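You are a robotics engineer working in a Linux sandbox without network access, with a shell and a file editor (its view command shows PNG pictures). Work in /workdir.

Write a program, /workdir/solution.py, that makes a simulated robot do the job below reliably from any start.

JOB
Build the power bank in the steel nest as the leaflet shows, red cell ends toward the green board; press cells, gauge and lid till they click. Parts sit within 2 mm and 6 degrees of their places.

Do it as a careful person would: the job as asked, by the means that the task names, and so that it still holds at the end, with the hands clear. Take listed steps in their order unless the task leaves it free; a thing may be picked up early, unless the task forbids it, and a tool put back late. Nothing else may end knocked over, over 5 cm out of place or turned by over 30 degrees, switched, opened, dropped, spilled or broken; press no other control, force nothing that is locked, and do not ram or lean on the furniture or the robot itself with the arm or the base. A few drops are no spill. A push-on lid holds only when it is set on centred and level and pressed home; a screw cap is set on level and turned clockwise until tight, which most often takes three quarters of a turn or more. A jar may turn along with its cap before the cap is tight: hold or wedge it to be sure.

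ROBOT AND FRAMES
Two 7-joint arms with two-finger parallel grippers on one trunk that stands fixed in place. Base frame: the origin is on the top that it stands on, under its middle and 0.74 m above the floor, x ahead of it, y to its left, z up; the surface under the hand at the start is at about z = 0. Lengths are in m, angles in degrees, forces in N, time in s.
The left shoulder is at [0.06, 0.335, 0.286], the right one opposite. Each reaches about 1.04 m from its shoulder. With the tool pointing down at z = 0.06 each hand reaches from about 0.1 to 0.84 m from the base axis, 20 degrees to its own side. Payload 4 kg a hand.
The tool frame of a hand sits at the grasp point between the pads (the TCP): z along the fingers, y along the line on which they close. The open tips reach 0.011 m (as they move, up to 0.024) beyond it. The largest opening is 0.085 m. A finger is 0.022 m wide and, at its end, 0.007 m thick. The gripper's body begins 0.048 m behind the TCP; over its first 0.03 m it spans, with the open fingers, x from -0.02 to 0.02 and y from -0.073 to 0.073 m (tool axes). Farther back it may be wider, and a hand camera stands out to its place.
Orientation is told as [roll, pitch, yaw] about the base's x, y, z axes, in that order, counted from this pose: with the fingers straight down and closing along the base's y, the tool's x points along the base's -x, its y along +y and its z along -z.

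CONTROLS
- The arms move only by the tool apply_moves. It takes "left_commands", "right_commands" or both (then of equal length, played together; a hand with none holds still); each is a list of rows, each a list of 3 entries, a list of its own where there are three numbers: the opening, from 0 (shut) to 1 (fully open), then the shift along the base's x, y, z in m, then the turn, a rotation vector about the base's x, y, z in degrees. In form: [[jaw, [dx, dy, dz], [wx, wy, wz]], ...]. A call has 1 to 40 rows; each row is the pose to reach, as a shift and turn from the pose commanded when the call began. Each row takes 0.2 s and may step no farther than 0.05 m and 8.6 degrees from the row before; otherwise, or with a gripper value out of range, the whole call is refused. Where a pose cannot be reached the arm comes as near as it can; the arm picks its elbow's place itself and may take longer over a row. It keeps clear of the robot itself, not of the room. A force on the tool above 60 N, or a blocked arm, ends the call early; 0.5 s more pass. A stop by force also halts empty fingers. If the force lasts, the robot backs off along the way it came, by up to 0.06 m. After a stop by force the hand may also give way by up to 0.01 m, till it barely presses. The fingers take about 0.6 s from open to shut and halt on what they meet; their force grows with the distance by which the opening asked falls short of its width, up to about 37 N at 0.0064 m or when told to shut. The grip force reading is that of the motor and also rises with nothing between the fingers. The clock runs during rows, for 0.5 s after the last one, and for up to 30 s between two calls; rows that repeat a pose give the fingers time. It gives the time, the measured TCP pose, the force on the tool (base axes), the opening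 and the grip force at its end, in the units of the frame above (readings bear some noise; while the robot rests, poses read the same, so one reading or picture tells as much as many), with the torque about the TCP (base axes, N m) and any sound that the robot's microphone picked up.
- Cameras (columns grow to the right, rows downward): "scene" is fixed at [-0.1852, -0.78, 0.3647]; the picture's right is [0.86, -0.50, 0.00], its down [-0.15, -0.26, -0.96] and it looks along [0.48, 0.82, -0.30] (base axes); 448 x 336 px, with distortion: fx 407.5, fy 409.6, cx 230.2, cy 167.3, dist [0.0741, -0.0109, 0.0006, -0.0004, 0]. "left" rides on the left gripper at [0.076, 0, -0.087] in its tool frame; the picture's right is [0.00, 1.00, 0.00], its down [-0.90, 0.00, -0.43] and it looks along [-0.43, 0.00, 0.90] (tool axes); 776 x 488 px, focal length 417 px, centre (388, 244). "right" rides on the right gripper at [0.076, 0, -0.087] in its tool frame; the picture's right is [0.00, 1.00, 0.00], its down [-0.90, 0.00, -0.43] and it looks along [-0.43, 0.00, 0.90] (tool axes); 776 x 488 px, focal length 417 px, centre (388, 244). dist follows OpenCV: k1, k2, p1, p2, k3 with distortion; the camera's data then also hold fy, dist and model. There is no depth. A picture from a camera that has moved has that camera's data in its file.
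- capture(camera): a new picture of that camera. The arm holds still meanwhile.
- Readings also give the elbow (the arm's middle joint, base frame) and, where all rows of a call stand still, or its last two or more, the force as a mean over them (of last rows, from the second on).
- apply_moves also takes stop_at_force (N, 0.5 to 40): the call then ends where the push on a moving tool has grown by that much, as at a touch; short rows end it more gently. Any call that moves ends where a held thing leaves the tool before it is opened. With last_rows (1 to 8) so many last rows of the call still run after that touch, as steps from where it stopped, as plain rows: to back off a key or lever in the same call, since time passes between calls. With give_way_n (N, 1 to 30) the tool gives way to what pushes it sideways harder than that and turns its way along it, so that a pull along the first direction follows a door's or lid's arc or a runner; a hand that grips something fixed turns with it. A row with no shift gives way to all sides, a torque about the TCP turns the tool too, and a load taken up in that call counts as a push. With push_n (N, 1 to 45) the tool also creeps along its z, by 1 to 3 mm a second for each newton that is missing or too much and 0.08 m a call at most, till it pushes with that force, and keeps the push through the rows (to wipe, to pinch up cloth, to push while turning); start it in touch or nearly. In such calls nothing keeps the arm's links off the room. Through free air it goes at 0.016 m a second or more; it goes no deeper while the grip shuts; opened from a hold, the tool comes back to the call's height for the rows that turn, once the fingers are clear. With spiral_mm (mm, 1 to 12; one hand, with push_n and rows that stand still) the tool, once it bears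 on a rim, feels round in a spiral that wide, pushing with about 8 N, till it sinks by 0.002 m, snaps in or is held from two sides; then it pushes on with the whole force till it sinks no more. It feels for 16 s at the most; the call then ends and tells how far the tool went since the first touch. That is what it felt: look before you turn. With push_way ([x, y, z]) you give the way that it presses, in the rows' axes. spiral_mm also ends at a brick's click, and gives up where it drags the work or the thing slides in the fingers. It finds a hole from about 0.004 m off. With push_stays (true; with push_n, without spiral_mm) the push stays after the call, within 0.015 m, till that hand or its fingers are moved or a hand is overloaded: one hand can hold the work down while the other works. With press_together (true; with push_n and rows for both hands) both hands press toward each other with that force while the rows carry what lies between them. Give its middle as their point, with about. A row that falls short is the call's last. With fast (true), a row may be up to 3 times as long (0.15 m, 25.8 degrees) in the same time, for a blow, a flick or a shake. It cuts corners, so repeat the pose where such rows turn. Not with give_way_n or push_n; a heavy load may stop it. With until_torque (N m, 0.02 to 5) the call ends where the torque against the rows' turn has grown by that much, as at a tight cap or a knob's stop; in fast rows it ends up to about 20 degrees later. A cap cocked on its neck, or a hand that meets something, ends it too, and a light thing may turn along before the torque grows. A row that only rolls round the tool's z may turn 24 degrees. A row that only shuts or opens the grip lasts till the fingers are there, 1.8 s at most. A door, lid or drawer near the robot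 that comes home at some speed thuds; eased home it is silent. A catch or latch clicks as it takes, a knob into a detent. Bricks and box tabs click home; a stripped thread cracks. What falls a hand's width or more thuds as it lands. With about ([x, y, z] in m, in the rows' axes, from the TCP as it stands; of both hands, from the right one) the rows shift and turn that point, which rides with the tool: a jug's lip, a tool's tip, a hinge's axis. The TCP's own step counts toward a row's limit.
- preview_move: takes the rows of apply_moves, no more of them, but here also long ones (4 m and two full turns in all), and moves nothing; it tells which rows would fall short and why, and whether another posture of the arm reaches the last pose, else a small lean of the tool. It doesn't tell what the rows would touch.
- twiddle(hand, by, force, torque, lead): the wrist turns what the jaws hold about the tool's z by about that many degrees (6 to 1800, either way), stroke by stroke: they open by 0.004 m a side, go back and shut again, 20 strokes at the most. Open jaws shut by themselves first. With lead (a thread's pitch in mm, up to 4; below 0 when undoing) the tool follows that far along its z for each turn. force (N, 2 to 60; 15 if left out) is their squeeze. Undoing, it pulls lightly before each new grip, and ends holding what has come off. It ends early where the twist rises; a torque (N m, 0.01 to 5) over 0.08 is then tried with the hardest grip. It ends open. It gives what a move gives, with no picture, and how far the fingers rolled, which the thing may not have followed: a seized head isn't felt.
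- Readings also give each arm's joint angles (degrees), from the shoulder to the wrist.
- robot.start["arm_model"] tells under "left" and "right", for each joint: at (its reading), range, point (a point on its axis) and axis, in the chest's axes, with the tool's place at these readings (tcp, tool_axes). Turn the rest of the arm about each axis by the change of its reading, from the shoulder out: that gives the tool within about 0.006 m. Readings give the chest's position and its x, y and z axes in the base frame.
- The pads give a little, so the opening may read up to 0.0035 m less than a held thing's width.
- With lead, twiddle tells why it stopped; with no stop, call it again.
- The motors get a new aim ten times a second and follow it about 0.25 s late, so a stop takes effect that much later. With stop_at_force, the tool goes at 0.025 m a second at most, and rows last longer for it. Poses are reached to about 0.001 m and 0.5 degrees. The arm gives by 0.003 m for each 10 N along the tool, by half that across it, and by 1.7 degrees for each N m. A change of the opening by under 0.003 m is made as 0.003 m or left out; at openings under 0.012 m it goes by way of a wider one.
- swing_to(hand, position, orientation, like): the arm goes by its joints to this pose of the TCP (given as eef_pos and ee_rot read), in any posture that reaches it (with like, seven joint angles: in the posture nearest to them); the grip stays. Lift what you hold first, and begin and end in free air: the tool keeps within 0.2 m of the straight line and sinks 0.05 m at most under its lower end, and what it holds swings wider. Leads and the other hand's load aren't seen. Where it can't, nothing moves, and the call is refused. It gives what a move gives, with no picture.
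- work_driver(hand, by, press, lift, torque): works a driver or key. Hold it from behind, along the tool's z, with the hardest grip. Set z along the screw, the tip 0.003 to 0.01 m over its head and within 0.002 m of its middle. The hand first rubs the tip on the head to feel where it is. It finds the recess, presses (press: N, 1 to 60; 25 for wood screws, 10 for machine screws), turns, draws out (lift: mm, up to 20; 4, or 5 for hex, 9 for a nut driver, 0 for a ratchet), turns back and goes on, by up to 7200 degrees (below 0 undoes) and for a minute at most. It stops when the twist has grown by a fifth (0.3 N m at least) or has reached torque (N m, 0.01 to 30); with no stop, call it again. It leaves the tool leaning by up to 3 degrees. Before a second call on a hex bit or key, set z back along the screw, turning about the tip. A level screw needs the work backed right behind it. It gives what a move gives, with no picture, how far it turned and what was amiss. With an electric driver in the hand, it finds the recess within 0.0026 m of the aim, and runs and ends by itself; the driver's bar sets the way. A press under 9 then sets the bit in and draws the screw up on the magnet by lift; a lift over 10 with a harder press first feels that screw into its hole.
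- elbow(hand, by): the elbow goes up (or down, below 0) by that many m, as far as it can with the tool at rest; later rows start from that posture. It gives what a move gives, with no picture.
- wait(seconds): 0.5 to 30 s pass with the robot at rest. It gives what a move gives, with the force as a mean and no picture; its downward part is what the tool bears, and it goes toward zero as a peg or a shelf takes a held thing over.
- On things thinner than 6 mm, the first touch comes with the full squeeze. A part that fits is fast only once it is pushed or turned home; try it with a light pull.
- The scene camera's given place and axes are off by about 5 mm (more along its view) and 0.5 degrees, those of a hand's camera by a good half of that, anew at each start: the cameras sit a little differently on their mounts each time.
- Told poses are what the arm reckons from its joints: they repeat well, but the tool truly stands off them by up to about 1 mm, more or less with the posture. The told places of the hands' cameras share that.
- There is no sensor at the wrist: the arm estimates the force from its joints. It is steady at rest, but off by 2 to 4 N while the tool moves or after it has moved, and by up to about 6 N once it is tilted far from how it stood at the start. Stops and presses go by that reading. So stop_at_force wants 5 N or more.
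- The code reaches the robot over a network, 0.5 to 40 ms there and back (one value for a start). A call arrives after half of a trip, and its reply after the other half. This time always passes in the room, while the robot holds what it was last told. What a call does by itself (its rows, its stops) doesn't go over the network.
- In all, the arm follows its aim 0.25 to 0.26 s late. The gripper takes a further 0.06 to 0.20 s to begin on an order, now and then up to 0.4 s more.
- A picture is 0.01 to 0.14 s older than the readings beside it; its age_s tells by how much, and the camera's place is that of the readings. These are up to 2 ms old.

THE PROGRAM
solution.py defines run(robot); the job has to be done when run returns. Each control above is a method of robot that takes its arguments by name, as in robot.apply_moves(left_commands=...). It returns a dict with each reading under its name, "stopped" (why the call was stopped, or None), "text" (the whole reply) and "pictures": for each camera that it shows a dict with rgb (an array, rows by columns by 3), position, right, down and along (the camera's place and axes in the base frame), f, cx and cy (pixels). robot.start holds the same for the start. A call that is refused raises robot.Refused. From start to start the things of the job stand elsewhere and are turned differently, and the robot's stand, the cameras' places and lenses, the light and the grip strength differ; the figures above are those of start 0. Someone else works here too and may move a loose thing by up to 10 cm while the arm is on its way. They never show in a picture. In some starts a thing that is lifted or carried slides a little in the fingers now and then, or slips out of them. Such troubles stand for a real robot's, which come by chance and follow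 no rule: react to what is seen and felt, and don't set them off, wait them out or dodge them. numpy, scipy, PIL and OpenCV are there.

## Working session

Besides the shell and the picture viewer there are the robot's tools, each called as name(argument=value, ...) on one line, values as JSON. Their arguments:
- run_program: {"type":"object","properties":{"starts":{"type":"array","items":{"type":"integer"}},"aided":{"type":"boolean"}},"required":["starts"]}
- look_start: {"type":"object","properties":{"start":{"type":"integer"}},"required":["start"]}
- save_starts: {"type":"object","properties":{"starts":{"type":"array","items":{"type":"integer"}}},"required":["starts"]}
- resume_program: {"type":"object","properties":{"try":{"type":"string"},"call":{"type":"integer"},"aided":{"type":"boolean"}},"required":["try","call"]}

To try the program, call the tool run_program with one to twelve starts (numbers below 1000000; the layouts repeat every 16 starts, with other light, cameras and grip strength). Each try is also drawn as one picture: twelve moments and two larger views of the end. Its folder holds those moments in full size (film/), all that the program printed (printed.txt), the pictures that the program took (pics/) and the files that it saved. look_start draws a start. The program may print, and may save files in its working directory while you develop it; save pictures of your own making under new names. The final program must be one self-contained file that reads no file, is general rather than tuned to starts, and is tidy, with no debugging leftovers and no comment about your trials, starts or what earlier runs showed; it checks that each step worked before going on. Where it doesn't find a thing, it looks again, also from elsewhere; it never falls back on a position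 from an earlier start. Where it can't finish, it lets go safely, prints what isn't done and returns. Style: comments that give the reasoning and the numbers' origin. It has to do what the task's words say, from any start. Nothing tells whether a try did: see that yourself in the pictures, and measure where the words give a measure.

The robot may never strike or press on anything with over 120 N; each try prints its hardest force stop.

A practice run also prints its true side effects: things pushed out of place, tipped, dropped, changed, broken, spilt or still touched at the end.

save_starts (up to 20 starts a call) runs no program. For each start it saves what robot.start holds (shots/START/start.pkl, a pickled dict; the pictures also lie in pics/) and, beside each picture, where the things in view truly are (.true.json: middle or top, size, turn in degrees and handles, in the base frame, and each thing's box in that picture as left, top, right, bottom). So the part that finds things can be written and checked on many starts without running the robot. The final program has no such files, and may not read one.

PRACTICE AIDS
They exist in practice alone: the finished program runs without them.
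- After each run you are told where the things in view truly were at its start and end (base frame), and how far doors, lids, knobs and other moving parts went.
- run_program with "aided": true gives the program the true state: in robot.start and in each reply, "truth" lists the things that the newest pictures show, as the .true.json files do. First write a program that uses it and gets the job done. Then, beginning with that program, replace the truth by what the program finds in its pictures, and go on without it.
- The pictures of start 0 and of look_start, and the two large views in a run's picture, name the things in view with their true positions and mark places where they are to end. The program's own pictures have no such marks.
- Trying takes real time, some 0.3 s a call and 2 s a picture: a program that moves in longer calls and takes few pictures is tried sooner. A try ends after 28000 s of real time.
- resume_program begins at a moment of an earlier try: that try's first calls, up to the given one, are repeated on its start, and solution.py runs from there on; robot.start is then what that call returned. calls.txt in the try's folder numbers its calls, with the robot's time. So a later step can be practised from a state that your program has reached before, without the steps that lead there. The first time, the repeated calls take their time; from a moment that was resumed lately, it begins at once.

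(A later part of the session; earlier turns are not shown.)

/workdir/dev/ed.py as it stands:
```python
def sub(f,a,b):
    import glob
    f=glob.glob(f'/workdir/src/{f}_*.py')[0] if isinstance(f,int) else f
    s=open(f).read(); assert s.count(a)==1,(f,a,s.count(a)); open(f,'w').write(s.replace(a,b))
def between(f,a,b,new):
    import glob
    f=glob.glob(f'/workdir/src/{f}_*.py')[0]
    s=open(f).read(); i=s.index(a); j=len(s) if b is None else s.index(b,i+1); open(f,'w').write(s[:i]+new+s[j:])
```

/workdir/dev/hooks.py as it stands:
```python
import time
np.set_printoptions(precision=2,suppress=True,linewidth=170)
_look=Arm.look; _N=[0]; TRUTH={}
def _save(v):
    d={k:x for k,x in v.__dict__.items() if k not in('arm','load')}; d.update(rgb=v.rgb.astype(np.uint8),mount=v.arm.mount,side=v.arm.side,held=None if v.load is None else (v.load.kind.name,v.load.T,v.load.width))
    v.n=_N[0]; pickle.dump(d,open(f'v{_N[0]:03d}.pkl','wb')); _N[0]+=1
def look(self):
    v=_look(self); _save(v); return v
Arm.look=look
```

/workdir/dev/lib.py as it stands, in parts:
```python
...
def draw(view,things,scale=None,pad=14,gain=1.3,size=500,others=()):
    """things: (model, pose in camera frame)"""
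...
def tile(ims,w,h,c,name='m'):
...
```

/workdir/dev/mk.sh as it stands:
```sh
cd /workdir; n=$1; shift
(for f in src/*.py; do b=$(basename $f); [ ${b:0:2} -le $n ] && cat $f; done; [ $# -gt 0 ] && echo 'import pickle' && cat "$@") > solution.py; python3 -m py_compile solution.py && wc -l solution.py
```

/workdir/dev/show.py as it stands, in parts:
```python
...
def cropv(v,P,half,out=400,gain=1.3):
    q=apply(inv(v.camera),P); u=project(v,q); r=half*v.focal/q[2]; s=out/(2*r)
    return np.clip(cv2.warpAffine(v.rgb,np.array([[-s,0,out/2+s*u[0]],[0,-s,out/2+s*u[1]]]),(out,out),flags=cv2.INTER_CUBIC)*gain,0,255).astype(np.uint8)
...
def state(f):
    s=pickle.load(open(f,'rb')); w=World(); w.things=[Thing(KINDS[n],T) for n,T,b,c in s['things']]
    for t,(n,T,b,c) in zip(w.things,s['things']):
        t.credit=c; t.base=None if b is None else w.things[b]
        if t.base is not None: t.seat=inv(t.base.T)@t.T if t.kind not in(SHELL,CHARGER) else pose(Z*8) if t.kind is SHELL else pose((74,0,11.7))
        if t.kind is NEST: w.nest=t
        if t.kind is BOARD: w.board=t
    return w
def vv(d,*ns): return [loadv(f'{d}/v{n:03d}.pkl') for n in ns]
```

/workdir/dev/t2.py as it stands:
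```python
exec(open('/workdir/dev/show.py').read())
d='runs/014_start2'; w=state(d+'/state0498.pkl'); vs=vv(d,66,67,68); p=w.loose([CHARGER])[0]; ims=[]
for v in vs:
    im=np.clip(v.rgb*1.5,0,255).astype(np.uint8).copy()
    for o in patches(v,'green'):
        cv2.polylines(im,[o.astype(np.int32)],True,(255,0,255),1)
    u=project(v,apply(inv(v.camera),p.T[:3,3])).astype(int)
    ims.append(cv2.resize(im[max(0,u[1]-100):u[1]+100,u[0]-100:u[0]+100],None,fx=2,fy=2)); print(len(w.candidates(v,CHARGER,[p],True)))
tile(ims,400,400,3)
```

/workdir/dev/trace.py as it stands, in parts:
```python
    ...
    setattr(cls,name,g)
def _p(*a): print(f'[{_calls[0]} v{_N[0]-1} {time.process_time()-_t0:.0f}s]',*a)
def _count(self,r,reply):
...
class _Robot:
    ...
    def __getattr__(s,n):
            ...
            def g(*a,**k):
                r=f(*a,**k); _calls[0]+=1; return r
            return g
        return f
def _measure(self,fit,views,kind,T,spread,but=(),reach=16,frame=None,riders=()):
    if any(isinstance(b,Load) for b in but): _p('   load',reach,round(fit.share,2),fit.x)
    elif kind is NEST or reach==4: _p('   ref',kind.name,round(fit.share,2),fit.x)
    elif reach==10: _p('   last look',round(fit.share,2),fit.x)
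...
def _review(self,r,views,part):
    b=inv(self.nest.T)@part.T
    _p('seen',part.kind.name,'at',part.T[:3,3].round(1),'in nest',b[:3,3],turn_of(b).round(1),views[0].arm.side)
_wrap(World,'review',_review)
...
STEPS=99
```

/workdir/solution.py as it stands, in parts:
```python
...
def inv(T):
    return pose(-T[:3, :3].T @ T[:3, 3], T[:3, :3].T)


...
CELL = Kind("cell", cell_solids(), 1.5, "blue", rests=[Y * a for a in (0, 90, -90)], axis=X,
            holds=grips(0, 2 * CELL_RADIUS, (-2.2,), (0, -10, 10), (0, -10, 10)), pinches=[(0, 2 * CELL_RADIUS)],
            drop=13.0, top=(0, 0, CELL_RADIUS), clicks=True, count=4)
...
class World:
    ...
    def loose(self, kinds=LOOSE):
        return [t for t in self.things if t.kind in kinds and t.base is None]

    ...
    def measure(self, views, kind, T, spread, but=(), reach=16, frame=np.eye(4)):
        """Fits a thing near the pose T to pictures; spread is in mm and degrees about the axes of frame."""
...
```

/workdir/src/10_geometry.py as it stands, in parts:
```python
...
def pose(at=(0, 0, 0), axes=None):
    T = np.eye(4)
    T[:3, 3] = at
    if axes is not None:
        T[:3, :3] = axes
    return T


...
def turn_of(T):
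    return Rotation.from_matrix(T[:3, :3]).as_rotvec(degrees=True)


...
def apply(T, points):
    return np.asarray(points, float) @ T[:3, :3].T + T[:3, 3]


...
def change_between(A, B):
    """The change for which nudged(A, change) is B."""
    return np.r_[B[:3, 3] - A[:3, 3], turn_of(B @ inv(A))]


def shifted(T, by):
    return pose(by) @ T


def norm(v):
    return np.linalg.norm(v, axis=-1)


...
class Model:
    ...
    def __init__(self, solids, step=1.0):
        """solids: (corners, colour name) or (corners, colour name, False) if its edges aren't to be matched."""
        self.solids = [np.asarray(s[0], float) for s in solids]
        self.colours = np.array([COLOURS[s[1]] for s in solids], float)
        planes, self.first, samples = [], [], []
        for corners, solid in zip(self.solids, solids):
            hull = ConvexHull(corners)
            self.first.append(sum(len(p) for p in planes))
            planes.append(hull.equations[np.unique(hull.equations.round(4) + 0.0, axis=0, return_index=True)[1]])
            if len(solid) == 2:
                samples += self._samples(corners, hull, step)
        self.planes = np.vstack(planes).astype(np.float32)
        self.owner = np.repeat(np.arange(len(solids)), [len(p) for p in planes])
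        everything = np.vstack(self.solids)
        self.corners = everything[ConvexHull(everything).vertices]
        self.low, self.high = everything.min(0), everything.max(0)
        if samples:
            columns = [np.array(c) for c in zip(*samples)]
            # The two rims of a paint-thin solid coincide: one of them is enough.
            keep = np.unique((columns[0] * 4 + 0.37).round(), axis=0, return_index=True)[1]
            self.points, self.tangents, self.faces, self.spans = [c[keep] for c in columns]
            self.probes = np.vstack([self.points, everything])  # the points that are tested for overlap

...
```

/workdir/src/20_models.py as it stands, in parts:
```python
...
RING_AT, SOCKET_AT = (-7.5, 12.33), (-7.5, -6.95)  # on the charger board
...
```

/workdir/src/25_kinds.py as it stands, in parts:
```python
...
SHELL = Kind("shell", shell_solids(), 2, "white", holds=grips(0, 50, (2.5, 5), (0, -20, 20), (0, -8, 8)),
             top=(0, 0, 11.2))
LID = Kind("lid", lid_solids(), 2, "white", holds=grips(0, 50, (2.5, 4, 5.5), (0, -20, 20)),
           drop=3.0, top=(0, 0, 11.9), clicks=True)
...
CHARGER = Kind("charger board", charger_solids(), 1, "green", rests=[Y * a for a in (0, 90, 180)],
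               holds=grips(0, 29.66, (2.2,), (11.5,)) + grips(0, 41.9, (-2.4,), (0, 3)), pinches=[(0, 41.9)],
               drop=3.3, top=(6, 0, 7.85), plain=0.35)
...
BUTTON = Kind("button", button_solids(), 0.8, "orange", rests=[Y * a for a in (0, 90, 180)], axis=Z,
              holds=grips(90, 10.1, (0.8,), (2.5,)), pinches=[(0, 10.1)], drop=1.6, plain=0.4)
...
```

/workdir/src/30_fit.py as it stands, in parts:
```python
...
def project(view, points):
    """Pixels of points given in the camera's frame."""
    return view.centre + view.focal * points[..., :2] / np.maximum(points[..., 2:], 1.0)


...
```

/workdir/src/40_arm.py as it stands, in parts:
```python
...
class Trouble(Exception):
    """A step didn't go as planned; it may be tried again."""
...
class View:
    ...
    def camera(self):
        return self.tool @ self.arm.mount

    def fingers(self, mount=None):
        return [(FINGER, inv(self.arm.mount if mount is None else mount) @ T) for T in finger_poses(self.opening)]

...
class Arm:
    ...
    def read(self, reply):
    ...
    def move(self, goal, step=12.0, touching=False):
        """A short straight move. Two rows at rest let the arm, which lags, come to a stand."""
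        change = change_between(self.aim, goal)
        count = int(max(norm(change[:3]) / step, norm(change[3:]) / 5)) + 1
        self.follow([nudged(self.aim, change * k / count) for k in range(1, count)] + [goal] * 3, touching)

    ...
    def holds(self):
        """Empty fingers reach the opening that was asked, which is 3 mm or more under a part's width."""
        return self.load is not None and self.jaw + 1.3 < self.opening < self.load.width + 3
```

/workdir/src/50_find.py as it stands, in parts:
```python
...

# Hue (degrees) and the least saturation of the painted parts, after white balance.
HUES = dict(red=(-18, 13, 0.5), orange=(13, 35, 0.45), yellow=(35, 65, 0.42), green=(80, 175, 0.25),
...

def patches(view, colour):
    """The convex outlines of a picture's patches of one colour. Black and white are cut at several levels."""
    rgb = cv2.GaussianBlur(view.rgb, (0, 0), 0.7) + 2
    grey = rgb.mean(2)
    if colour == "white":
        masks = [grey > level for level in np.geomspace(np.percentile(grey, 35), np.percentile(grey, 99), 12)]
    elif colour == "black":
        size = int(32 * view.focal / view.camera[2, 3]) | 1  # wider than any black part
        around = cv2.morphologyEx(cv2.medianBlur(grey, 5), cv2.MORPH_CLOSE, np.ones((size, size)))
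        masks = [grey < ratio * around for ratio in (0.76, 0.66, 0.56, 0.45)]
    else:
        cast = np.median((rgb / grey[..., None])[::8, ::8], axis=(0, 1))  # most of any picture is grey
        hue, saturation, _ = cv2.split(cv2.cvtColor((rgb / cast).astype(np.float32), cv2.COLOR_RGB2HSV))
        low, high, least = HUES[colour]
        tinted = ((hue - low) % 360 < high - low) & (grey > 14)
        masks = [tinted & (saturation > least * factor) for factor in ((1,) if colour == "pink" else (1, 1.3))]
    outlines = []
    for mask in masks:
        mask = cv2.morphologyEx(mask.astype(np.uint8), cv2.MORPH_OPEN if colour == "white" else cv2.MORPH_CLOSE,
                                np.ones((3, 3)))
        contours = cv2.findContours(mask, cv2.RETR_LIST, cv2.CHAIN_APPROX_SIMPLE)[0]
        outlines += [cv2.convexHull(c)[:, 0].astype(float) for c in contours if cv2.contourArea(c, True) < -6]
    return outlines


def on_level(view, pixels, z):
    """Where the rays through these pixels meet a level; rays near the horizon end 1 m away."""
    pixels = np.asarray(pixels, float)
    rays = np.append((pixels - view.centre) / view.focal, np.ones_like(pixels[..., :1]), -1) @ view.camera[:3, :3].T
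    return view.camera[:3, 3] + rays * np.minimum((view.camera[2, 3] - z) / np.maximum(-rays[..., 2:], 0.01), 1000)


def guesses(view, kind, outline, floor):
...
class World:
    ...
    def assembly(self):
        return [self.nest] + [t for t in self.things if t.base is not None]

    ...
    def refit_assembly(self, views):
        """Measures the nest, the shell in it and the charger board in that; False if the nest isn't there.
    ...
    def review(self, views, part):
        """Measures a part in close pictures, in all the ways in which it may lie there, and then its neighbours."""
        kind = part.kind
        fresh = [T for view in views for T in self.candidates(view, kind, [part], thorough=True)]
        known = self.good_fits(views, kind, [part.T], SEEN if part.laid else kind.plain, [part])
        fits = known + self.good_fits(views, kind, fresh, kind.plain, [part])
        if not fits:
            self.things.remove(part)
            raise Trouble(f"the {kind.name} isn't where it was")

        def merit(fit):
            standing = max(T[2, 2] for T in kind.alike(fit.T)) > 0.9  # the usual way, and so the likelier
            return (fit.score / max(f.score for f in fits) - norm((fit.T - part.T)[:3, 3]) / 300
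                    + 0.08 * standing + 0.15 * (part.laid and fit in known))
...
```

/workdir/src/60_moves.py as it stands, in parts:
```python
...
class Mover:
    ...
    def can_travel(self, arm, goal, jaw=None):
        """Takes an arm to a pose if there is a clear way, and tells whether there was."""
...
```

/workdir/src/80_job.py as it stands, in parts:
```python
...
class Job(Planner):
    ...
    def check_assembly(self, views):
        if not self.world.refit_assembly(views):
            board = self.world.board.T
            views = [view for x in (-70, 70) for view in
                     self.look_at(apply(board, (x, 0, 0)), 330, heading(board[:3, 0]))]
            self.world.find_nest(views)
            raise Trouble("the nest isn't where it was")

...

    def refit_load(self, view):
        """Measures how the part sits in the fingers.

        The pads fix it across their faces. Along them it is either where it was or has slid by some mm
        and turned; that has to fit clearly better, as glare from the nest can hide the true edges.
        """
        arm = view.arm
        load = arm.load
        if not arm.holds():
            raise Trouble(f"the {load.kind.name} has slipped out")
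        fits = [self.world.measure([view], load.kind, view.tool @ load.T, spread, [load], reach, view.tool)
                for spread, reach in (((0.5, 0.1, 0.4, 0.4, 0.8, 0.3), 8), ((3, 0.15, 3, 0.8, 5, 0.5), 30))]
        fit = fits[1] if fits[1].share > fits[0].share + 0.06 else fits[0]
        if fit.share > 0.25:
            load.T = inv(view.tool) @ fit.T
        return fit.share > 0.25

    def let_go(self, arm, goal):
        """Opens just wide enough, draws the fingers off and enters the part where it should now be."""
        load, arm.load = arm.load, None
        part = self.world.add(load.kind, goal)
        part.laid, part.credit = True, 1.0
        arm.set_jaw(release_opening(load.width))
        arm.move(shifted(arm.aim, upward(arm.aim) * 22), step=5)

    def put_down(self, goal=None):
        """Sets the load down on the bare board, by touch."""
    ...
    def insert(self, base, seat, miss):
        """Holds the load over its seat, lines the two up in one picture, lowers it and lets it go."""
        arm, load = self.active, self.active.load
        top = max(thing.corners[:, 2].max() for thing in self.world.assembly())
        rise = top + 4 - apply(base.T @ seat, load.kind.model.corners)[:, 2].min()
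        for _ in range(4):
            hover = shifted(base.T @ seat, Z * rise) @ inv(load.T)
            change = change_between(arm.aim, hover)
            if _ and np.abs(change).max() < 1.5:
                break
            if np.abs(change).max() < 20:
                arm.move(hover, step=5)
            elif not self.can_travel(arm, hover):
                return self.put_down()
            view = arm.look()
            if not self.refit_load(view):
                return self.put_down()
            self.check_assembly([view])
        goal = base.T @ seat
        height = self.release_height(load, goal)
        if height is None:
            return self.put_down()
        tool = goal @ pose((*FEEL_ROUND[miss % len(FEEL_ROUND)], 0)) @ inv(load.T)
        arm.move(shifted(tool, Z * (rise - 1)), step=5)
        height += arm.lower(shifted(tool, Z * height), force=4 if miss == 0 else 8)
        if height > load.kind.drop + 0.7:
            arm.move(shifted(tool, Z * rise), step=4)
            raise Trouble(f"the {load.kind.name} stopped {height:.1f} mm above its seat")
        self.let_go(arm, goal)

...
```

View /workdir/pics/m.png

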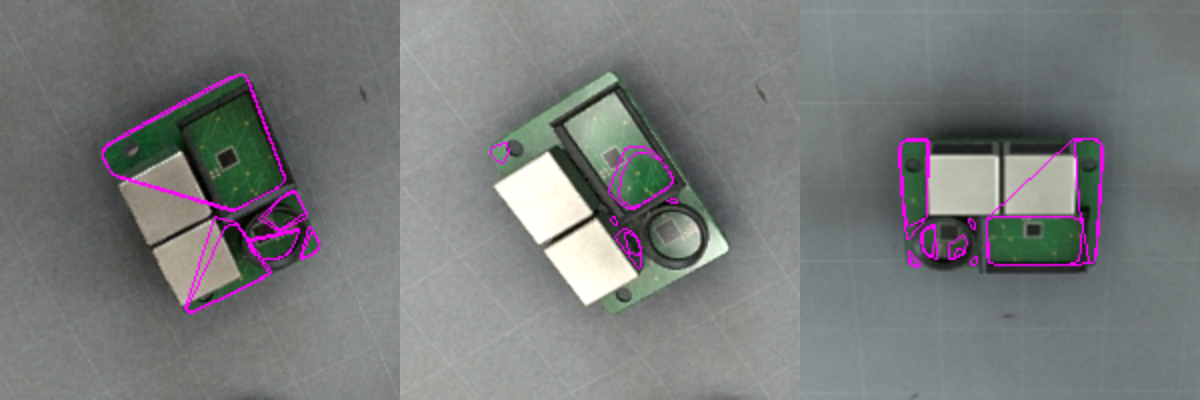

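```bash
cd /workdir; python3 - <<'E'
exec(open('/workdir/dev/ed.py').read())
between(50,"def patches","def on_level",'''def patches(view, colour):
    """The convex outlines of a picture's patches of one colour, cut at several levels since the light varies."""
    rgb = cv2.GaussianBlur(view.rgb, (0, 0), 0.7) + 2
    grey = rgb.mean(2)

    def square(mm):
        return np.ones([max(3, int(mm * view.focal / view.camera[2, 3]) | 1)] * 2)

    if colour == "white":
        masks = [grey > level for level in np.geomspace(np.percentile(grey, 35), np.percentile(grey, 99), 12)]
    elif colour == "black":
        around = cv2.morphologyEx(cv2.medianBlur(grey, 5), cv2.MORPH_CLOSE, square(32))  # wider than any black part
        masks = [grey < ratio * around for ratio in (0.76, 0.66, 0.56, 0.45)]
    else:
        cast = np.median((rgb / grey[..., None])[::8, ::8], axis=(0, 1))  # most of any picture is grey
        hue, saturation, _ = cv2.split(cv2.cvtColor((rgb / cast).astype(np.float32), cv2.COLOR_RGB2HSV))
        low, high, levels = HUES[colour]
        tinted = ((hue - low) % 360 < high - low) & (grey > 14)
        masks = [tinted & (saturation > level) for level in levels]
    outlines = []
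    for mask in masks:
        mask = mask.astype(np.uint8)
        if colour in ("white", "green"):
            mask = cv2.morphologyEx(mask, cv2.MORPH_OPEN, square(0))
        if colour != "white":  # the sockets on the charger board cut its green into pieces
            mask = cv2.morphologyEx(mask, cv2.MORPH_CLOSE, square(10 if colour == "green" else 1.5))
        contours = cv2.findContours(mask, cv2.RETR_LIST, cv2.CHAIN_APPROX_SIMPLE)[0]
        outlines += [cv2.convexHull(c)[:, 0].astype(float) for c in contours if cv2.contourArea(c, True) < -6]
    return outlines


''')
between(50,"# Hue (degrees)","WAYS =",'''# The range of hue (degrees) and the least saturations of the painted parts, after white balance.
HUES = dict(red=(-18, 13, (0.35, 0.5, 0.65)), orange=(13, 35, (0.45, 0.6)), yellow=(35, 65, (0.42, 0.55)),
            green=(80, 175, (0.1, 0.17, 0.28)), blue=(195, 240, (0.42, 0.55)), pink=(-35, 14, (0.17,)))
''')
E
export OMP_NUM_THREADS=1; python3 dev/t2.py; grep -B1 " seen " runs/014_start2/printed.txt | grep -v "^--" | head -46 | paste - - | sed -E 's/\[[0-9]+ (v[0-9]+) [0-9]+s\] +/\1 /; s/\t.*seen/ | /; s/ at .*//' | cut -c1-150;  bash dev/mk.sh 99 dev/hooks.py dev/trace.py
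```

```text
8
4
6
v8 fits 10 [(3237, 0.89, 0), (3236, 0.89, 0), (1991, 0.62, 0), (1991, 0.62, 0)] |  shell
v12 fits 4 [(2193, 0.65, 0), (2187, 0.65, 0)] |  shell
v14 fits 20 [(516, 0.77, 0), (516, 0.77, 0)] |  black plate
v18 fits 25 [] |  black plate
v20 fits 25 [] |  black plate
v22 fits 4 [(450, 0.72, 0), (449, 0.72, 0)] |  yellow plate
v26 fits 0 [] |  yellow plate
v28 fits 3 [(429, 0.7, 0), (427, 0.7, 0)] |  red plate
v32 fits 1 [(343, 0.68, 1)] |  red plate
v34 fits 4 [(347, 0.52, 0), (347, 0.52, 0)] |  cell
v38 fits 4 [(532, 0.77, 1), (531, 0.77, 1), (312, 0.56, 2), (312, 0.56, 2)] |  cell
v40 fits 4 [(523, 0.75, 2), (521, 0.75, 1), (302, 0.54, 3), (301, 0.54, 3)] |  cell
v42 fits 4 [(618, 0.78, 2), (617, 0.78, 2), (443, 0.59, 1), (443, 0.59, 1)] |  cell
v46 fits 6 [(525, 0.75, 2), (493, 0.72, 5), (492, 0.71, 3), (486, 0.7, 11), (486, 0.69, 4)] |  cell
v48 fits 6 [(512, 0.75, 1), (500, 0.74, 2), (478, 0.71, 4), (462, 0.68, 1), (452, 0.67, 6)] |  cell
v50 fits 4 [(692, 0.83, 0), (692, 0.83, 0), (469, 0.63, 1), (469, 0.63, 1)] |  cell
v55 fits 4 [(586, 0.79, 5), (583, 0.78, 9), (367, 0.67, 5), (358, 0.65, 9)] |  cell
v57 fits 6 [(579, 0.77, 7), (578, 0.78, 2), (578, 0.78, 2), (371, 0.63, 5), (351, 0.63, 1)] |  cell
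v59 fits 4 [(690, 0.85, 0), (689, 0.85, 1), (477, 0.63, 4), (476, 0.63, 4)] |  cell
v63 fits 6 [(565, 0.85, 1), (558, 0.85, 3), (557, 0.85, 1), (556, 0.85, 1), (556, 0.85, 1)] |  cell
v65 fits 6 [(546, 0.84, 1), (546, 0.84, 0), (541, 0.83, 1), (519, 0.8, 1), (512, 0.8, 3)] |  cell
v67 fits 0 [] |  charger board
v72 fits 0 [] |  charger board
1727 solution.py
```

```bash
cd /workdir; cat > dev/res.sh <<'E'
# res.sh RUN CALL [STEPS] [extra file]
cd /workdir; bash dev/mk.sh 99 dev/hooks.py dev/trace.py $4 >/dev/null
echo "RESUME='/workdir/runs/$1/state$(printf %04d $2).pkl'; STEPS=${3:-99}" >> solution.py
E
bash dev/res.sh 014_start2 546; cp runs/014_start2/start.pkl /tmp/ ; sed -n '545,547p' runs/014_start2/calls.txt
cat > dev/t2.py <<'E'
exec(open('/workdir/dev/show.py').read())
d='runs/014_start2'; w=state(d+'/state0233.pkl'); vs=vv(d,33,34); ims=[]
p=max(w.loose([CELL]),key=lambda t:t.credit)
f=w.measure(vs,CELL,p.T,(2,2,2.5,6,6,3),[p]); print(f.share,f.found/f.wanted,f.T[:3,3])
for v in vs: ims.append(draw(v,[(CELL.model,inv(v.camera)@f.T)],size=500))
tile(ims,500,400,2)
E
export OMP_NUM_THREADS=1; python3 dev/t2.py
```

```text
545 779.4 s apply_moves
546 779.4 s capture
547 783.0 s apply_moves
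0.5215104230957807 [0.5  0.55] [289.68 130.03  17.45]
```

resume_program(try="014_start2", call=546, aided=true)

```text
start 2: the program ran to its end; ended at 1003 s after 159 calls; force stops 0; side effects: none; picture: runs/015_start2/film.png
truly, at the start (base frame, m): power bank shell middle [0.411, -0.064, 0.016], turned -90.0 degrees; black contact plate middle [0.413, -0.198, 0.017], turned 96.0 degrees; yellow contact plate middle [0.392, 0.076, 0.017], turned -42.0 degrees; red contact plate middle [0.208, -0.239, 0.017], turned -175.0 degrees; charger board middle [0.258, -0.229, 0.02], turned 0.0 degrees; push button middle [0.249, -0.292, 0.014], turned 81.0 degrees; round cell middle [0.437, 0.136, 0.017], turned 25.0 degrees; round cell middle [0.349, 0.131, 0.017], turned 90.0 degrees; round cell middle [0.289, 0.131, 0.017], turned 90.0 degrees; round cell middle [0.129, 0.133, 0.009], turned -58.0 degrees; charge gauge middle [0.288, -0.299, 0.02], turned -90.0 degrees; power bank lid middle [0.208, -0.064, 0.014], turned -90.0 degrees; power bank leaflet middle [0.58, -0.064, 0.133], turned -90.0 degrees; assembly nest middle [0.305, -0.064, 0.015], turned -90.0 degrees; battery job board middle [0.313, -0.064, 0.008], turned -90.0 degrees
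truly, at the end (base frame, m): power bank shell middle [0.305, -0.065, 0.024], turned -90.0 degrees; charger board middle [0.306, -0.139, 0.032], turned -91.0 degrees; push button middle [0.318, -0.131, 0.035], turned 77.0 degrees; charge gauge middle [0.299, -0.131, 0.033], turned -91.0 degrees; power bank lid middle [0.305, -0.065, 0.033], turned -90.0 degrees; assembly nest middle [0.305, -0.065, 0.015], turned -90.0 degrees; battery job board middle [0.313, -0.064, 0.008], turned -90.0 degrees; power bank leaflet middle [0.58, -0.064, 0.133], turned -90.0 degrees
  0.03  0.02 -0.02]
[641 v14 15s]    ref charger board 0.58 [ 0.16  0.02  0.01 -0.    0.   -0.1 ]
[641 v14 16s]    fits 1 [(42, 0.41, 2)]
[641 v14 17s]    fits 20 [(41, 0.41, 2), (41, 0.41, 1), (33, 0.41, 178)]
[641 v14 17s] seen button at [ 318.8 -131.9   35.5] in nest [66.76 12.43 26.52] [-0.2  0.1 -0. ] left
[641 v14 17s] DONE button
[641 v14 17s] ===== lid
[647 v16 18s]    ref nest 0.69 [-0.04 -0.38  0.54 -0.02 -0.1   0.02]
[647 v16 18s]    ref shell 0.65 [-0.08 -0.15 -0.01 -0.01  0.    0.04]
[647 v16 18s]    ref charger board 0.4 [ 0.37  0.29 -0.02 -0.    0.   -0.18]
[647 v16 18s]    fits 1 [(1666, 0.88, 0)]
[647 v16 19s]    fits 10 [(1666, 0.88, 0), (1666, 0.88, 0), (1666, 0.88, 0), (1472, 0.8, 0), (1472, 0.8, 0)]
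[647 v16 19s] seen lid at [209.2 -65.7   8.9] in nest [ -0.27 -97.03   0.14] [-0.3 -0.  -0. ] left
[647 v16 19s] plan left w 50 pen 0 open 64 yaw -90 tilt 0 stage None
[651 v17 19s]    last look 0.97 [-0.02  0.48  0.25  0.17 -0.01  0.07]
[659 v17 20s]    lower () {'force': 5, 'step': 5} short 0.01 F [-1.3 -0.2  1. ] open 64.0 
[661 v17 20s] picked 50.0 20.1
[668 v18 20s]    load 8 0.52 [ 0.55 -0.16  0.88 -0.11 -1.31 -0.04]
[668 v18 20s]    load 30 0.44 [ 6.92 -0.67 -1.57 -0.05 -3.81  0.43]
[668 v18 20s]    ref nest 0.5 [ 0.05  0.1  -0.05 -0.    0.    0.09]
[668 v18 20s]    ref shell 0.0 [0. 0. 0. 0. 0. 0.]
[668 v18 20s]    ref charger board 0.0 [0. 0. 0. 0. 0. 0.]
[676 v18 20s]    lower () {'force': 4} short 0.63 F [-0.5  1.2  2. ] open 50.0 
[684 v20 21s]    ref nest 0.7 [ 0.1   0.52 -0.13 -0.05  0.04 -0.08]
[684 v20 22s]    ref shell 0.62 [ 0.02  0.02 -0.01 -0.    0.   -0.09]
[684 v20 22s]    ref charger board 0.0 [0. 0. 0. 0. 0. 0.]
[684 v20 23s]    fits 1 [(1007, 0.78, 1)]
[684 v20 24s]    fits 16 [(1006, 0.78, 1), (1005, 0.78, 1), (1001, 0.78, 1), (998, 0.78, 1), (995, 0.78, 1)]
[684 v20 25s] seen lid at [306.  -65.6  28.8] in nest [ 0.69 -0.27 19.62] [-1.3 -0.7 -0.1] left
[697 v20 25s]    lower (49.0,) {'step': 2, 'until': 'snap'} short 24.46 F [-1.   1.9  4. ] open 0.0 snap
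[704 v22 25s]    ref nest 0.65 [ 0.4  -0.6  -0.56 -0.09  0.09  0.04]
[704 v22 26s]    ref shell 0.75 [ 0.24 -0.06 -0.   -0.    0.   -0.13]
[704 v22 26s]    ref charger board 0.0 [0. 0. 0. 0. 0. 0.]
[704 v22 27s]    fits 1 [(1032, 0.74, 2)]
[704 v22 29s]    fits 16 [(1039, 0.74, 2), (1037, 0.74, 2), (1034, 0.74, 2), (992, 0.73, 2), (961, 0.73, 2)]
[704 v22 29s] seen lid at [306.3 -65.8  26.9] in nest [ 0.32 -0.41 18.36] [-1.6 -0.8  0. ] left
[704 v22 29s] DONE lid
```

```bash
cd /workdir; grep -v " ref " runs/015_start2/printed.txt | sed -n '1,34p' | cut -c1-160
```

```text
[546 v-1 0s] ===== gauge
[552 v1 1s]    fits 1 [(142, 0.59, 176)]
[552 v1 3s]    fits 34 [(283, 0.68, 3), (283, 0.68, 3), (283, 0.68, 3), (196, 0.56, 10), (142, 0.59, 176)]
[552 v1 3s] seen gauge at [ 289.3 -300.    16.1] in nest [235.09 -17.42   6.88] [  0.2  -0.2 179.4] left
[552 v1 3s] plan left w 20 pen 0 open 34 yaw 90 tilt 0 stage None
[555 v2 3s]    last look 0.79 [-0.13  0.53 -0.06  0.36 -0.08  0.26]
[563 v2 3s]    lower () {'force': 5, 'step': 5} short 0.35 F [-0.3 -0.5  2.4] open 33.6 
[565 v2 3s] picked 19.900000000000002 -4.0
[570 v3 4s]    load 8 0.61 [-0.72 -0.01  0.13 -0.14 -1.4   0.07]
[570 v3 4s]    load 30 0.76 [-2.56 -0.03  2.32 -0.23 -4.67  0.01]
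[572 v4 4s]    load 8 0.6 [ 0.   -0.01  0.02 -0.    0.03 -0.03]
[572 v4 4s]    load 30 0.6 [-0.09 -0.01  0.18  0.    0.14 -0.07]
[577 v4 5s]    lower () {'force': 4} short -0.45 F [-2.4 -1.4 -0.4] open 19.900000000000002 
[585 v6 7s]    fits 1 [(253, 0.74, 2)]
[585 v6 8s]    fits 8 []
[585 v6 8s] seen gauge at [ 299.1 -131.8   30.3] in nest [66.95 -6.92 21.47] [-0.3  0.2 -0.9] left
[597 v6 8s]    lower (49.0,) {'step': 2, 'until': 'snap'} short 24.78 F [-1.1  1.7  2.7] open 0.0 snap
[604 v8 11s]    fits 1 [(202, 0.74, 0)]
[604 v8 11s]    fits 0 []
[604 v8 12s] seen gauge at [ 298.7 -131.5   28. ] in nest [66.33 -7.48 19.24] [-0.2 -0.1 -0.8] left
[604 v8 12s] DONE gauge
[604 v8 12s] ===== button
[610 v10 12s]    fits 1 [(165, 0.7, 3)]
[610 v10 12s]    fits 16 [(164, 0.7, 3), (158, 0.74, 177), (153, 0.75, 176), (153, 0.69, 4)]
[610 v10 12s] seen button at [ 250.2 -293.4   15.7] in nest [228.14 -56.15   7.36] [ -2.8   3.  139.3] left
[610 v10 12s] plan left w 10.1 pen 0 open 24.1 yaw -176 tilt 3 stage None
[613 v11 12s]    last look 0.68 [-0.17  0.35 -0.07  0.02  0.25 -0.01]
[620 v11 12s]    lower () {'force': 5, 'step': 5} short 0.23 F [0.6 0.6 3.1] open 24.400000000000002 snap
[622 v11 12s] picked 10.1 7.8
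[627 v12 13s]    load 8 0.39 [-0.13  0.02  0.08  0.01 -0.4   0.  ]
[627 v12 13s]    load 30 0.44 [-1.73  0.03  2.49 -0.03 -0.54 -0.  ]
[633 v12 14s]    lower () {'force': 4} short 0.25 F [2.1 0.6 2.8] open 10.1 
[641 v14 16s]    fits 1 [(42, 0.41, 2)]
[641 v14 17s]    fits 20 [(41, 0.41, 2), (41, 0.41, 1), (33, 0.41, 178)]
```

View /workdir/runs/015_start2/film.png

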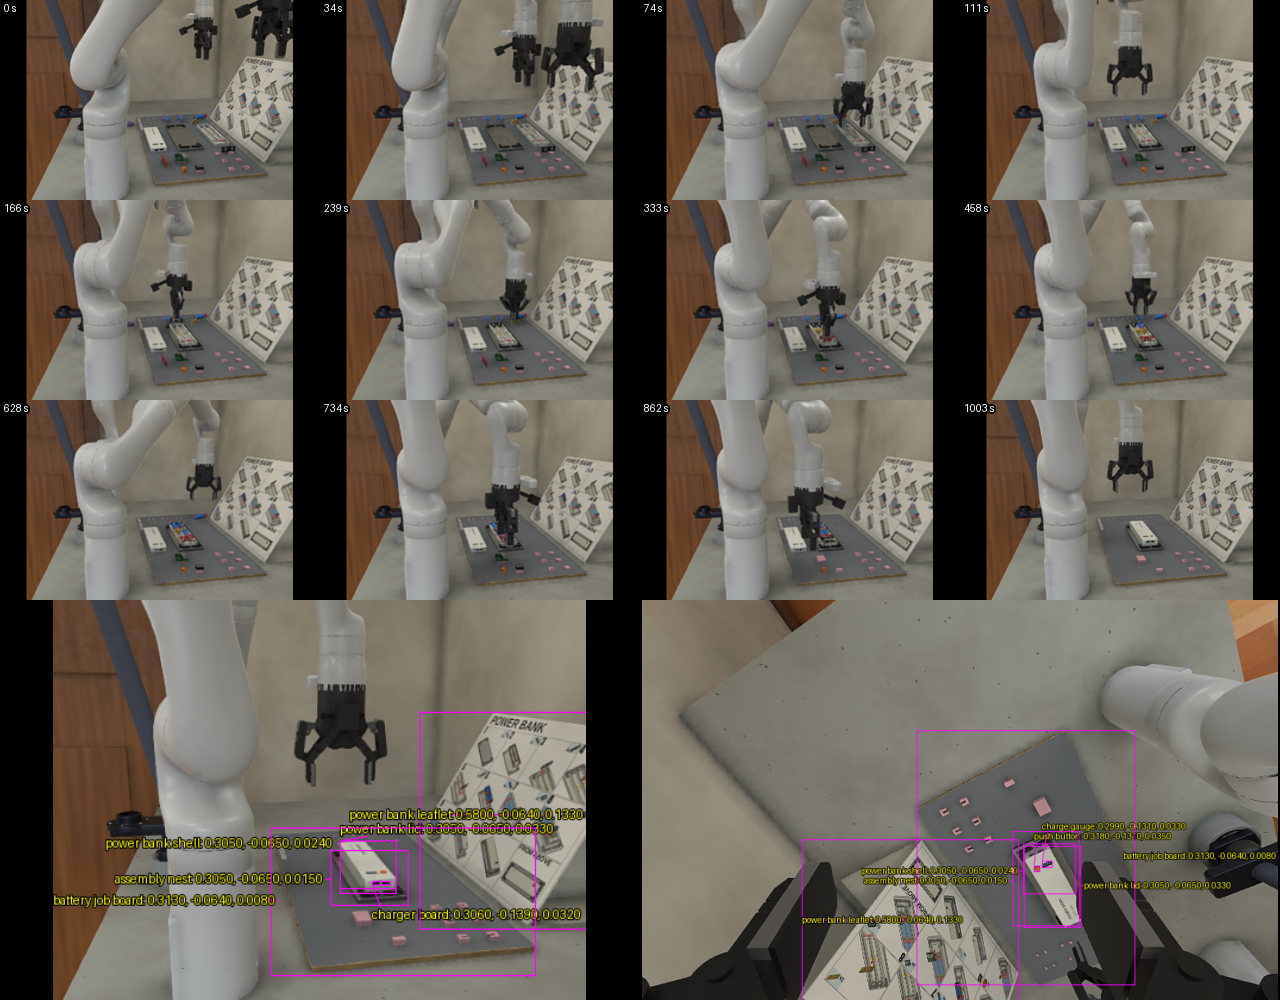

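```bash
cd /workdir; cat > dev/t2.py <<'E'
exec(open('/workdir/dev/show.py').read())
d='runs/015_start2'; ims=[]; raw=[]
sts=sorted(glob.glob(d+'/state*')); 
for st,n in ((0,3),(1,12),(2,18)):
    w=state(sts[st]); v,=vv(d,n); L=v.load
    sc=v.fingers()+[(t.kind.model,inv(v.camera)@t.T) for t in w.assembly()]
    ims.append(draw(v,[(L.kind.model,inv(v.arm.mount)@L.T)],size=380,others=sc,pad=25)); raw.append(cropv(v,(v.tool@L.T)[:3,3]+4*Z,16 if st<2 else 90,380)[::-1,::-1])
w=state(sts[1]); vs=vv(d,13,14); w.refit_assembly(vs); pcb=[t for t in w.things if t.kind is CHARGER][0]; v=vs[0]
T=pcb.T@pose((*RING_AT,7.6)); ims.append(draw(v,[(BUTTON.model,inv(v.camera)@T)],size=380,others=[(t.kind.model,inv(v.camera)@t.T) for t in w.assembly()],pad=20)); raw.append(cropv(v,T[:3,3],14,380)[::-1,::-1])
tile(ims+raw,380,380,4)
E
export OMP_NUM_THREADS=1; python3 dev/t2.py
```

```text
(no output)
```

View /workdir/pics/m.png

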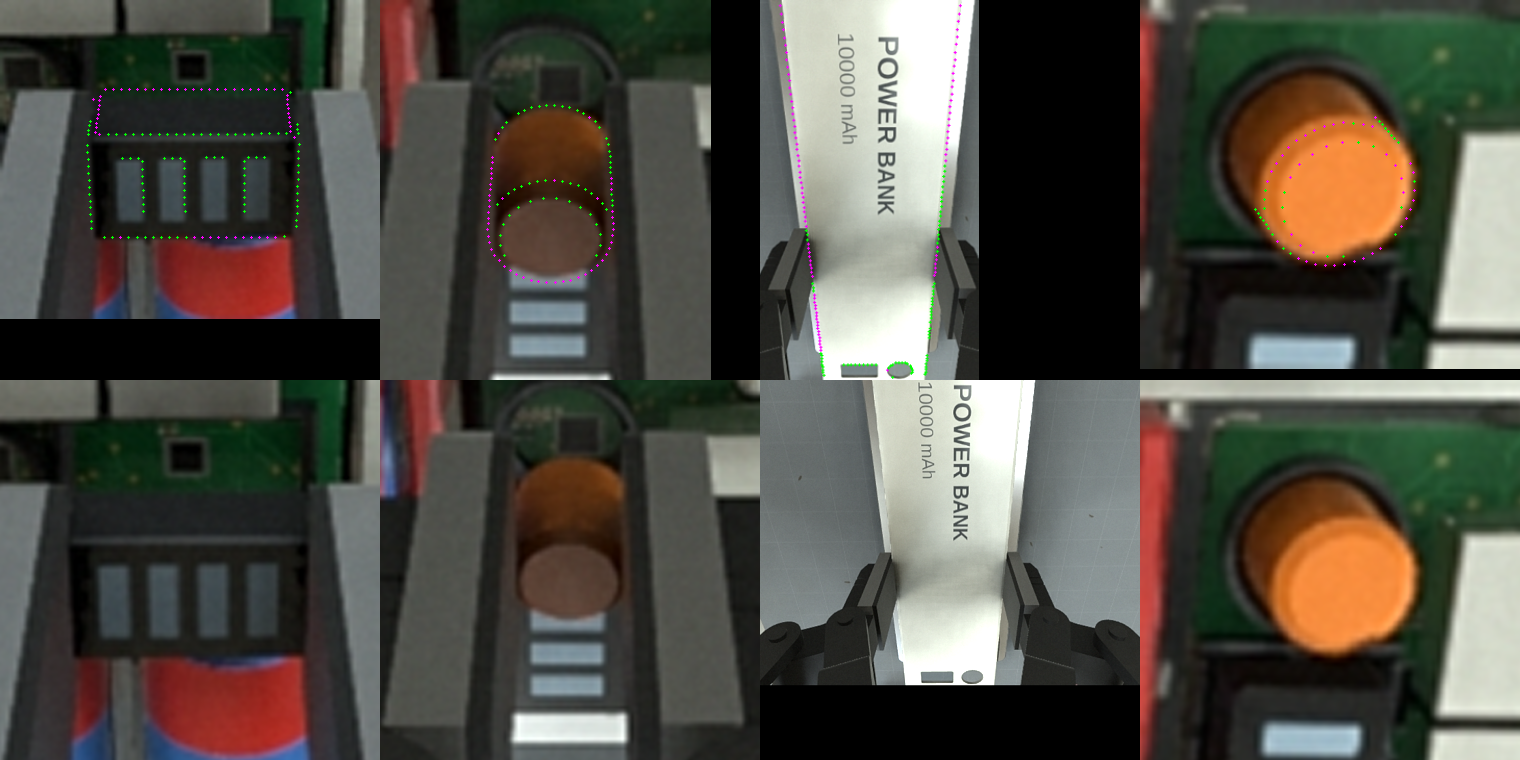

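```bash
cd /workdir; python3 - <<'E'
exec(open('/workdir/dev/ed.py').read())
sub(10,'''            columns = [np.array(c) for c in zip(*samples)]
            # The two rims of a paint-thin solid coincide: one of them is enough.
''','''            # The two rims of a paint-thin solid coincide: the upper one is enough.
            columns = [np.array(c) for c in zip(*sorted(samples, key=lambda sample: -sample[0][2]))]
''')
between(80,"    def refit_load(","    def let_go(",'''    def refit_load(self, view):
        """Measures how the part sits in the fingers; False if that can't be told well enough to fit it.

        The pads fix it across their faces. Along them it is either where it was or has plainly slid.
        """
        arm, load = view.arm, view.load
        if not arm.holds():
            raise Trouble(f"the {load.kind.name} has slipped out")
        kept, slid = [self.world.measure([view], load.kind, view.tool @ load.T, spread, [load], reach, view.tool)
                      for spread, reach in (((0.4, 0.1, 0.3, 0.4, 0.6, 0.3), 8), ((2.5, 0.15, 4, 0.8, 5, 0.5), 30))]
        pixels = [project(view, apply(inv(view.camera) @ fit.T, load.kind.model.corners)) for fit in (kept, slid)]
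        fit = slid if slid.share > kept.share + 0.05 and norm(pixels[0] - pixels[1]).mean() > 3 else kept
        if fit.share > 0.25:
            load.T = inv(view.tool) @ fit.T
        # One picture can't tell how far a small part has slid along the line of sight.
        return fit.share > 0.25 and (fit is kept or fit.doubt[:3].max() < 0.4)

''')
between(80,"        rise = top + 4","        goal = base.T @ seat\n        height",'''        rise = top + 4 - apply(base.T @ seat, load.kind.model.corners)[:, 2].min()
        # The shell and the lid would hide the nest, and its glare their outline, so they wait beside it.
        aside = 75 * np.sign(apply(inv(base.T), arm.aim[:3, 3])[1]) * (load.kind in (SHELL, LID))
        for looks in range(4):
            hover = shifted(base.T @ pose(aside * Y) @ seat, Z * rise) @ inv(load.T)
            change = np.abs(change_between(arm.aim, hover)).max()
            if looks and change < 1.5:
                break
            if change < 20:
                arm.move(hover, step=5)
            elif not self.can_travel(arm, hover):
                return self.put_down()
            view = arm.look()
            if not self.refit_load(view):
                return self.put_down()
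            self.check_assembly([view])
''')
sub(80,'''        arm.move(shifted(tool, Z * (rise - 1)), step=5)
''','''        arm.move(shifted(tool, Z * rise))
        arm.move(shifted(tool, Z * (rise - 2)))
''')
sub(50,"SEEN if part.laid else kind.plain, [part])","SEEN if part.laid else 0.8 * kind.plain, [part])")
sub(50,"fresh, kind.plain, [part])","fresh, 0.8 * kind.plain, [part])")
s=open('dev/trace.py').read()
s=s.replace("r=f(*a,**k); _calls[0]+=1; return r","r=f(*a,**k); _calls[0]+=1\n                if n=='capture': TRUTH['t']=r.get('truth')\n                if r.get('stopped') or (r.get('heard') and 'snap' not in str(r['heard'])): _p('!!',r.get('stopped'),r.get('heard'))\n                return r")
s=s.replace("_p('   load',reach,round(fit.share,2),fit.x)","_p('   load',reach,round(fit.share,2),fit.x,round(fit.doubt[:3].max(),2),_true(kind,fit.T,views[0].tool) if reach>8 else '')")
s=s.replace("def _measure(","""_NAMES={'shell':'power bank shell','lid':'power bank lid','cell':'round cell','gauge':'charge gauge','button':'push button'}
def _true(kind,T,frame=np.eye(4)):
    c=apply(T,(kind.model.low+kind.model.high)/2); n=_NAMES.get(kind.name,kind.name.replace(' plate',' contact plate'))
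    m=[t for t in TRUTH.get('t') or [] if t['name']==n]
    if not m: return ''
    t=min(m,key=lambda t:norm(1000*np.array(t['centre'])-c))
    return f"true-est {((1000*np.array(t['centre'])-c)@frame[:3,:3]).round(1)} yaw {t['yaw']} tilt {t['tilt']}"
def _measure(""")
s=s.replace("turn_of(b).round(1),views[0].arm.side)","turn_of(b).round(1),views[0].arm.side,_true(part.kind,part.T))")
open('dev/trace.py','w').write(s)
E
cat > dev/log.sh <<'E'
# log.sh RUN from-pattern nlines
awk "/$2/,0" /workdir/runs/$1*/printed.txt | grep -v " ref " | head -${3:-40} | sed -E 's/ +/ /g; s/0000000000+[0-9]//g; s/\{[^}]*\}//' | cut -c1-170
E
cat > dev/sum.sh <<'E'
for d in "$@"; do for r in /workdir/runs/$d*; do echo "== $(basename $r) $(grep -c DONE $r/printed.txt) done, $(wc -l < $r/calls.txt) calls"; grep -E '^[A-Za-z]|!!|stage \[' $r/printed.txt | sed -E 's/ +/ /g' | cut -c1-150 | head -${N:-12}; done; done
E
echo "def _quiet(): pass" >/dev/null; python3 - <<'E'
s=open('/workdir/dev/trace.py').read()
s=s.replace("def _p(*a): print(f'[{_calls[0]} v{_N[0]-1} {time.process_time()-_t0:.0f}s]',*a)","""_log=open('log.txt','w'); _print=print
def print(*a): _print(*a,file=_log,flush=True); _print(*a)
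def _p(*a): _print(f'[{_calls[0]} v{_N[0]-1} {time.process_time()-_t0:.0f}s]',*a,file=_log,flush=True)""")
open('/workdir/dev/trace.py','w').write(s)
E
sed -i 's/printed.txt/log.txt/g' dev/log.sh dev/sum.sh; bash dev/mk.sh 99 dev/hooks.py dev/trace.py
```

```text
1742 solution.py
```

run_program(starts=[1,8], aided=true)

```text
start 1: the program ran to its end; ended at 781 s after 567 calls; force stops 0; side effects: none; picture: runs/016_start1/film.png
truly, at the start (base frame, m): power bank shell middle [0.411, -0.064, 0.016], turned -90.0 degrees; black contact plate middle [0.404, -0.187, 0.017], turned -54.0 degrees; yellow contact plate middle [0.347, -0.232, 0.017], turned -156.0 degrees; red contact plate middle [0.367, -0.339, 0.008], turned -103.0 degrees; charger board middle [0.258, -0.229, 0.02], turned 0.0 degrees; push button middle [0.204, -0.237, 0.014], turned 24.0 degrees; round cell middle [0.433, 0.116, 0.017], turned -105.0 degrees; round cell middle [0.349, 0.131, 0.017], turned 90.0 degrees; round cell middle [0.289, 0.131, 0.017], turned 90.0 degrees; round cell middle [0.371, 0.22, 0.014], turned 102.0 degrees; charge gauge middle [0.288, -0.299, 0.02], turned -90.0 degrees; power bank lid middle [0.154, 0.04, 0.012], turned -109.0 degrees; power bank leaflet middle [0.576, -0.084, 0.133], turned -91.0 degrees; assembly nest middle [0.305, -0.064, 0.015], turned -90.0 degrees; battery job board middle [0.313, -0.064, 0.008], turned -90.0 degrees
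truly, at the end (base frame, m): power bank shell middle [0.305, -0.065, 0.024], turned -90.0 degrees; black contact plate middle [0.305, 0.023, 0.026], turned 90.0 degrees; yellow contact plate middle [0.305, -0.047, 0.026], turned 90.0 degrees; red contact plate middle [0.306, -0.118, 0.026], turned -90.0 degrees; charger board middle [0.258, -0.229, 0.02], turned 0.0 degrees; push button middle [0.204, -0.237, 0.014], turned 24.0 degrees; round cell middle [0.433, 0.116, 0.017], turned -105.0 degrees; round cell middle [0.294, -0.012, 0.027], turned -90.0 degrees; round cell middle [0.316, -0.012, 0.027], turned -90.0 degrees; round cell middle [0.316, -0.082, 0.027], turned -90.0 degrees; charge gauge middle [0.288, -0.299, 0.02], turned -90.0 degrees; power bank lid middle [0.154, 0.04, 0.012], turned -109.0 degrees; power bank leaflet middle [0.576, -0.084, 0.133], turned -91.0 degrees; assembly nest middle [0.305, -0.064, 0.015], turned -90.0 degrees; battery job board middle [0.313, -0.064, 0.008], turned -90.0 degrees
shell: the shell has moved
cell: the fingers can't get at the cell
cell: the fingers can't get at the cell
cell: the fingers can't get at the cell
cell: the fingers can't get at the cell
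cell: the fingers can't get at the cell
cell: the fingers can't get at the cell
cell: the fingers can't get at the cell
cell: the fingers can't get at the cell
cell: the fingers can't get at the cell
cell: the fingers can't get at the cell
cell: the fingers can't get at the cell
cell: the fingers can't get at the cell
cell: the fingers can't get at the cell
cell: the fingers can't get at the cell
cell: the fingers can't get at the cell
cell: the fingers can't get at the cell
cell: the fingers can't get at the cell
Not done: the cell couldn't be fitted.

start 8: the program ran to its end; ended at 632 s after 459 calls; force stops 0; side effects: none; picture: runs/016_start8/film.png
truly, at the start (base frame, m): power bank shell middle [0.411, -0.064, 0.016], turned -90.0 degrees; black contact plate middle [0.317, -0.227, 0.017], turned -65.0 degrees; yellow contact plate middle [0.426, -0.261, 0.017], turned -18.0 degrees; red contact plate middle [0.347, -0.306, 0.017], turned 170.0 degrees; charger board middle [0.258, -0.229, 0.02], turned 0.0 degrees; push button middle [0.465, -0.27, 0.005], turned 90.0 degrees; round cell middle [0.409, 0.131, 0.017], turned -90.0 degrees; round cell middle [0.313, 0.105, 0.017], turned 55.0 degrees; round cell middle [0.45, 0.084, 0.017], turned 81.0 degrees; charge gauge middle [0.288, -0.299, 0.02], turned -90.0 degrees; power bank lid middle [0.208, -0.064, 0.014], turned -90.0 degrees; power bank leaflet middle [0.58, -0.064, 0.133], turned -90.0 degrees; assembly nest middle [0.305, -0.064, 0.015], turned -90.0 degrees; battery job board middle [0.313, -0.064, 0.008], turned -90.0 degrees
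truly, at the end (base frame, m): power bank shell middle [0.305, -0.065, 0.024], turned -90.0 degrees; black contact plate middle [0.305, 0.023, 0.026], turned 90.0 degrees; yellow contact plate middle [0.305, -0.047, 0.026], turned 90.0 degrees; red contact plate middle [0.304, -0.118, 0.026], turned -90.0 degrees; charger board middle [0.258, -0.229, 0.02], turned 0.0 degrees; push button middle [0.465, -0.27, 0.005], turned 90.0 degrees; round cell middle [0.294, -0.012, 0.027], turned -90.0 degrees; round cell middle [0.316, -0.012, 0.027], turned -90.0 degrees; round cell middle [0.448, 0.084, 0.017], turned 81.0 degrees; round cell middle [0.315, -0.083, 0.027], turned -90.0 degrees; charge gauge middle [0.288, -0.299, 0.02], turned -90.0 degrees; power bank lid middle [0.208, -0.064, 0.014], turned -90.0 degrees; assembly nest middle [0.305, -0.064, 0.015], turned -90.0 degrees; power bank leaflet middle [0.58, -0.064, 0.133], turned -90.0 degrees; battery job board middle [0.313, -0.064, 0.008], turned -90.0 degrees
cell: the fingers can't get at the cell
cell: the fingers can't get at the cell
cell: the fingers can't get at the cell
cell: the fingers can't get at the cell
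cell: the fingers can't get at the cell
cell: the fingers can't get at the cell
cell: the fingers can't get at the cell
cell: the fingers can't get at the cell
cell: the fingers can't get at the cell
cell: the fingers can't get at the cell
cell: the fingers can't get at the cell
cell: the fingers can't get at the cell
cell: the fingers can't get at the cell
cell: the fingers can't get at the cell
cell: the fingers can't get at the cell
Not done: the cell couldn't be fitted.
```

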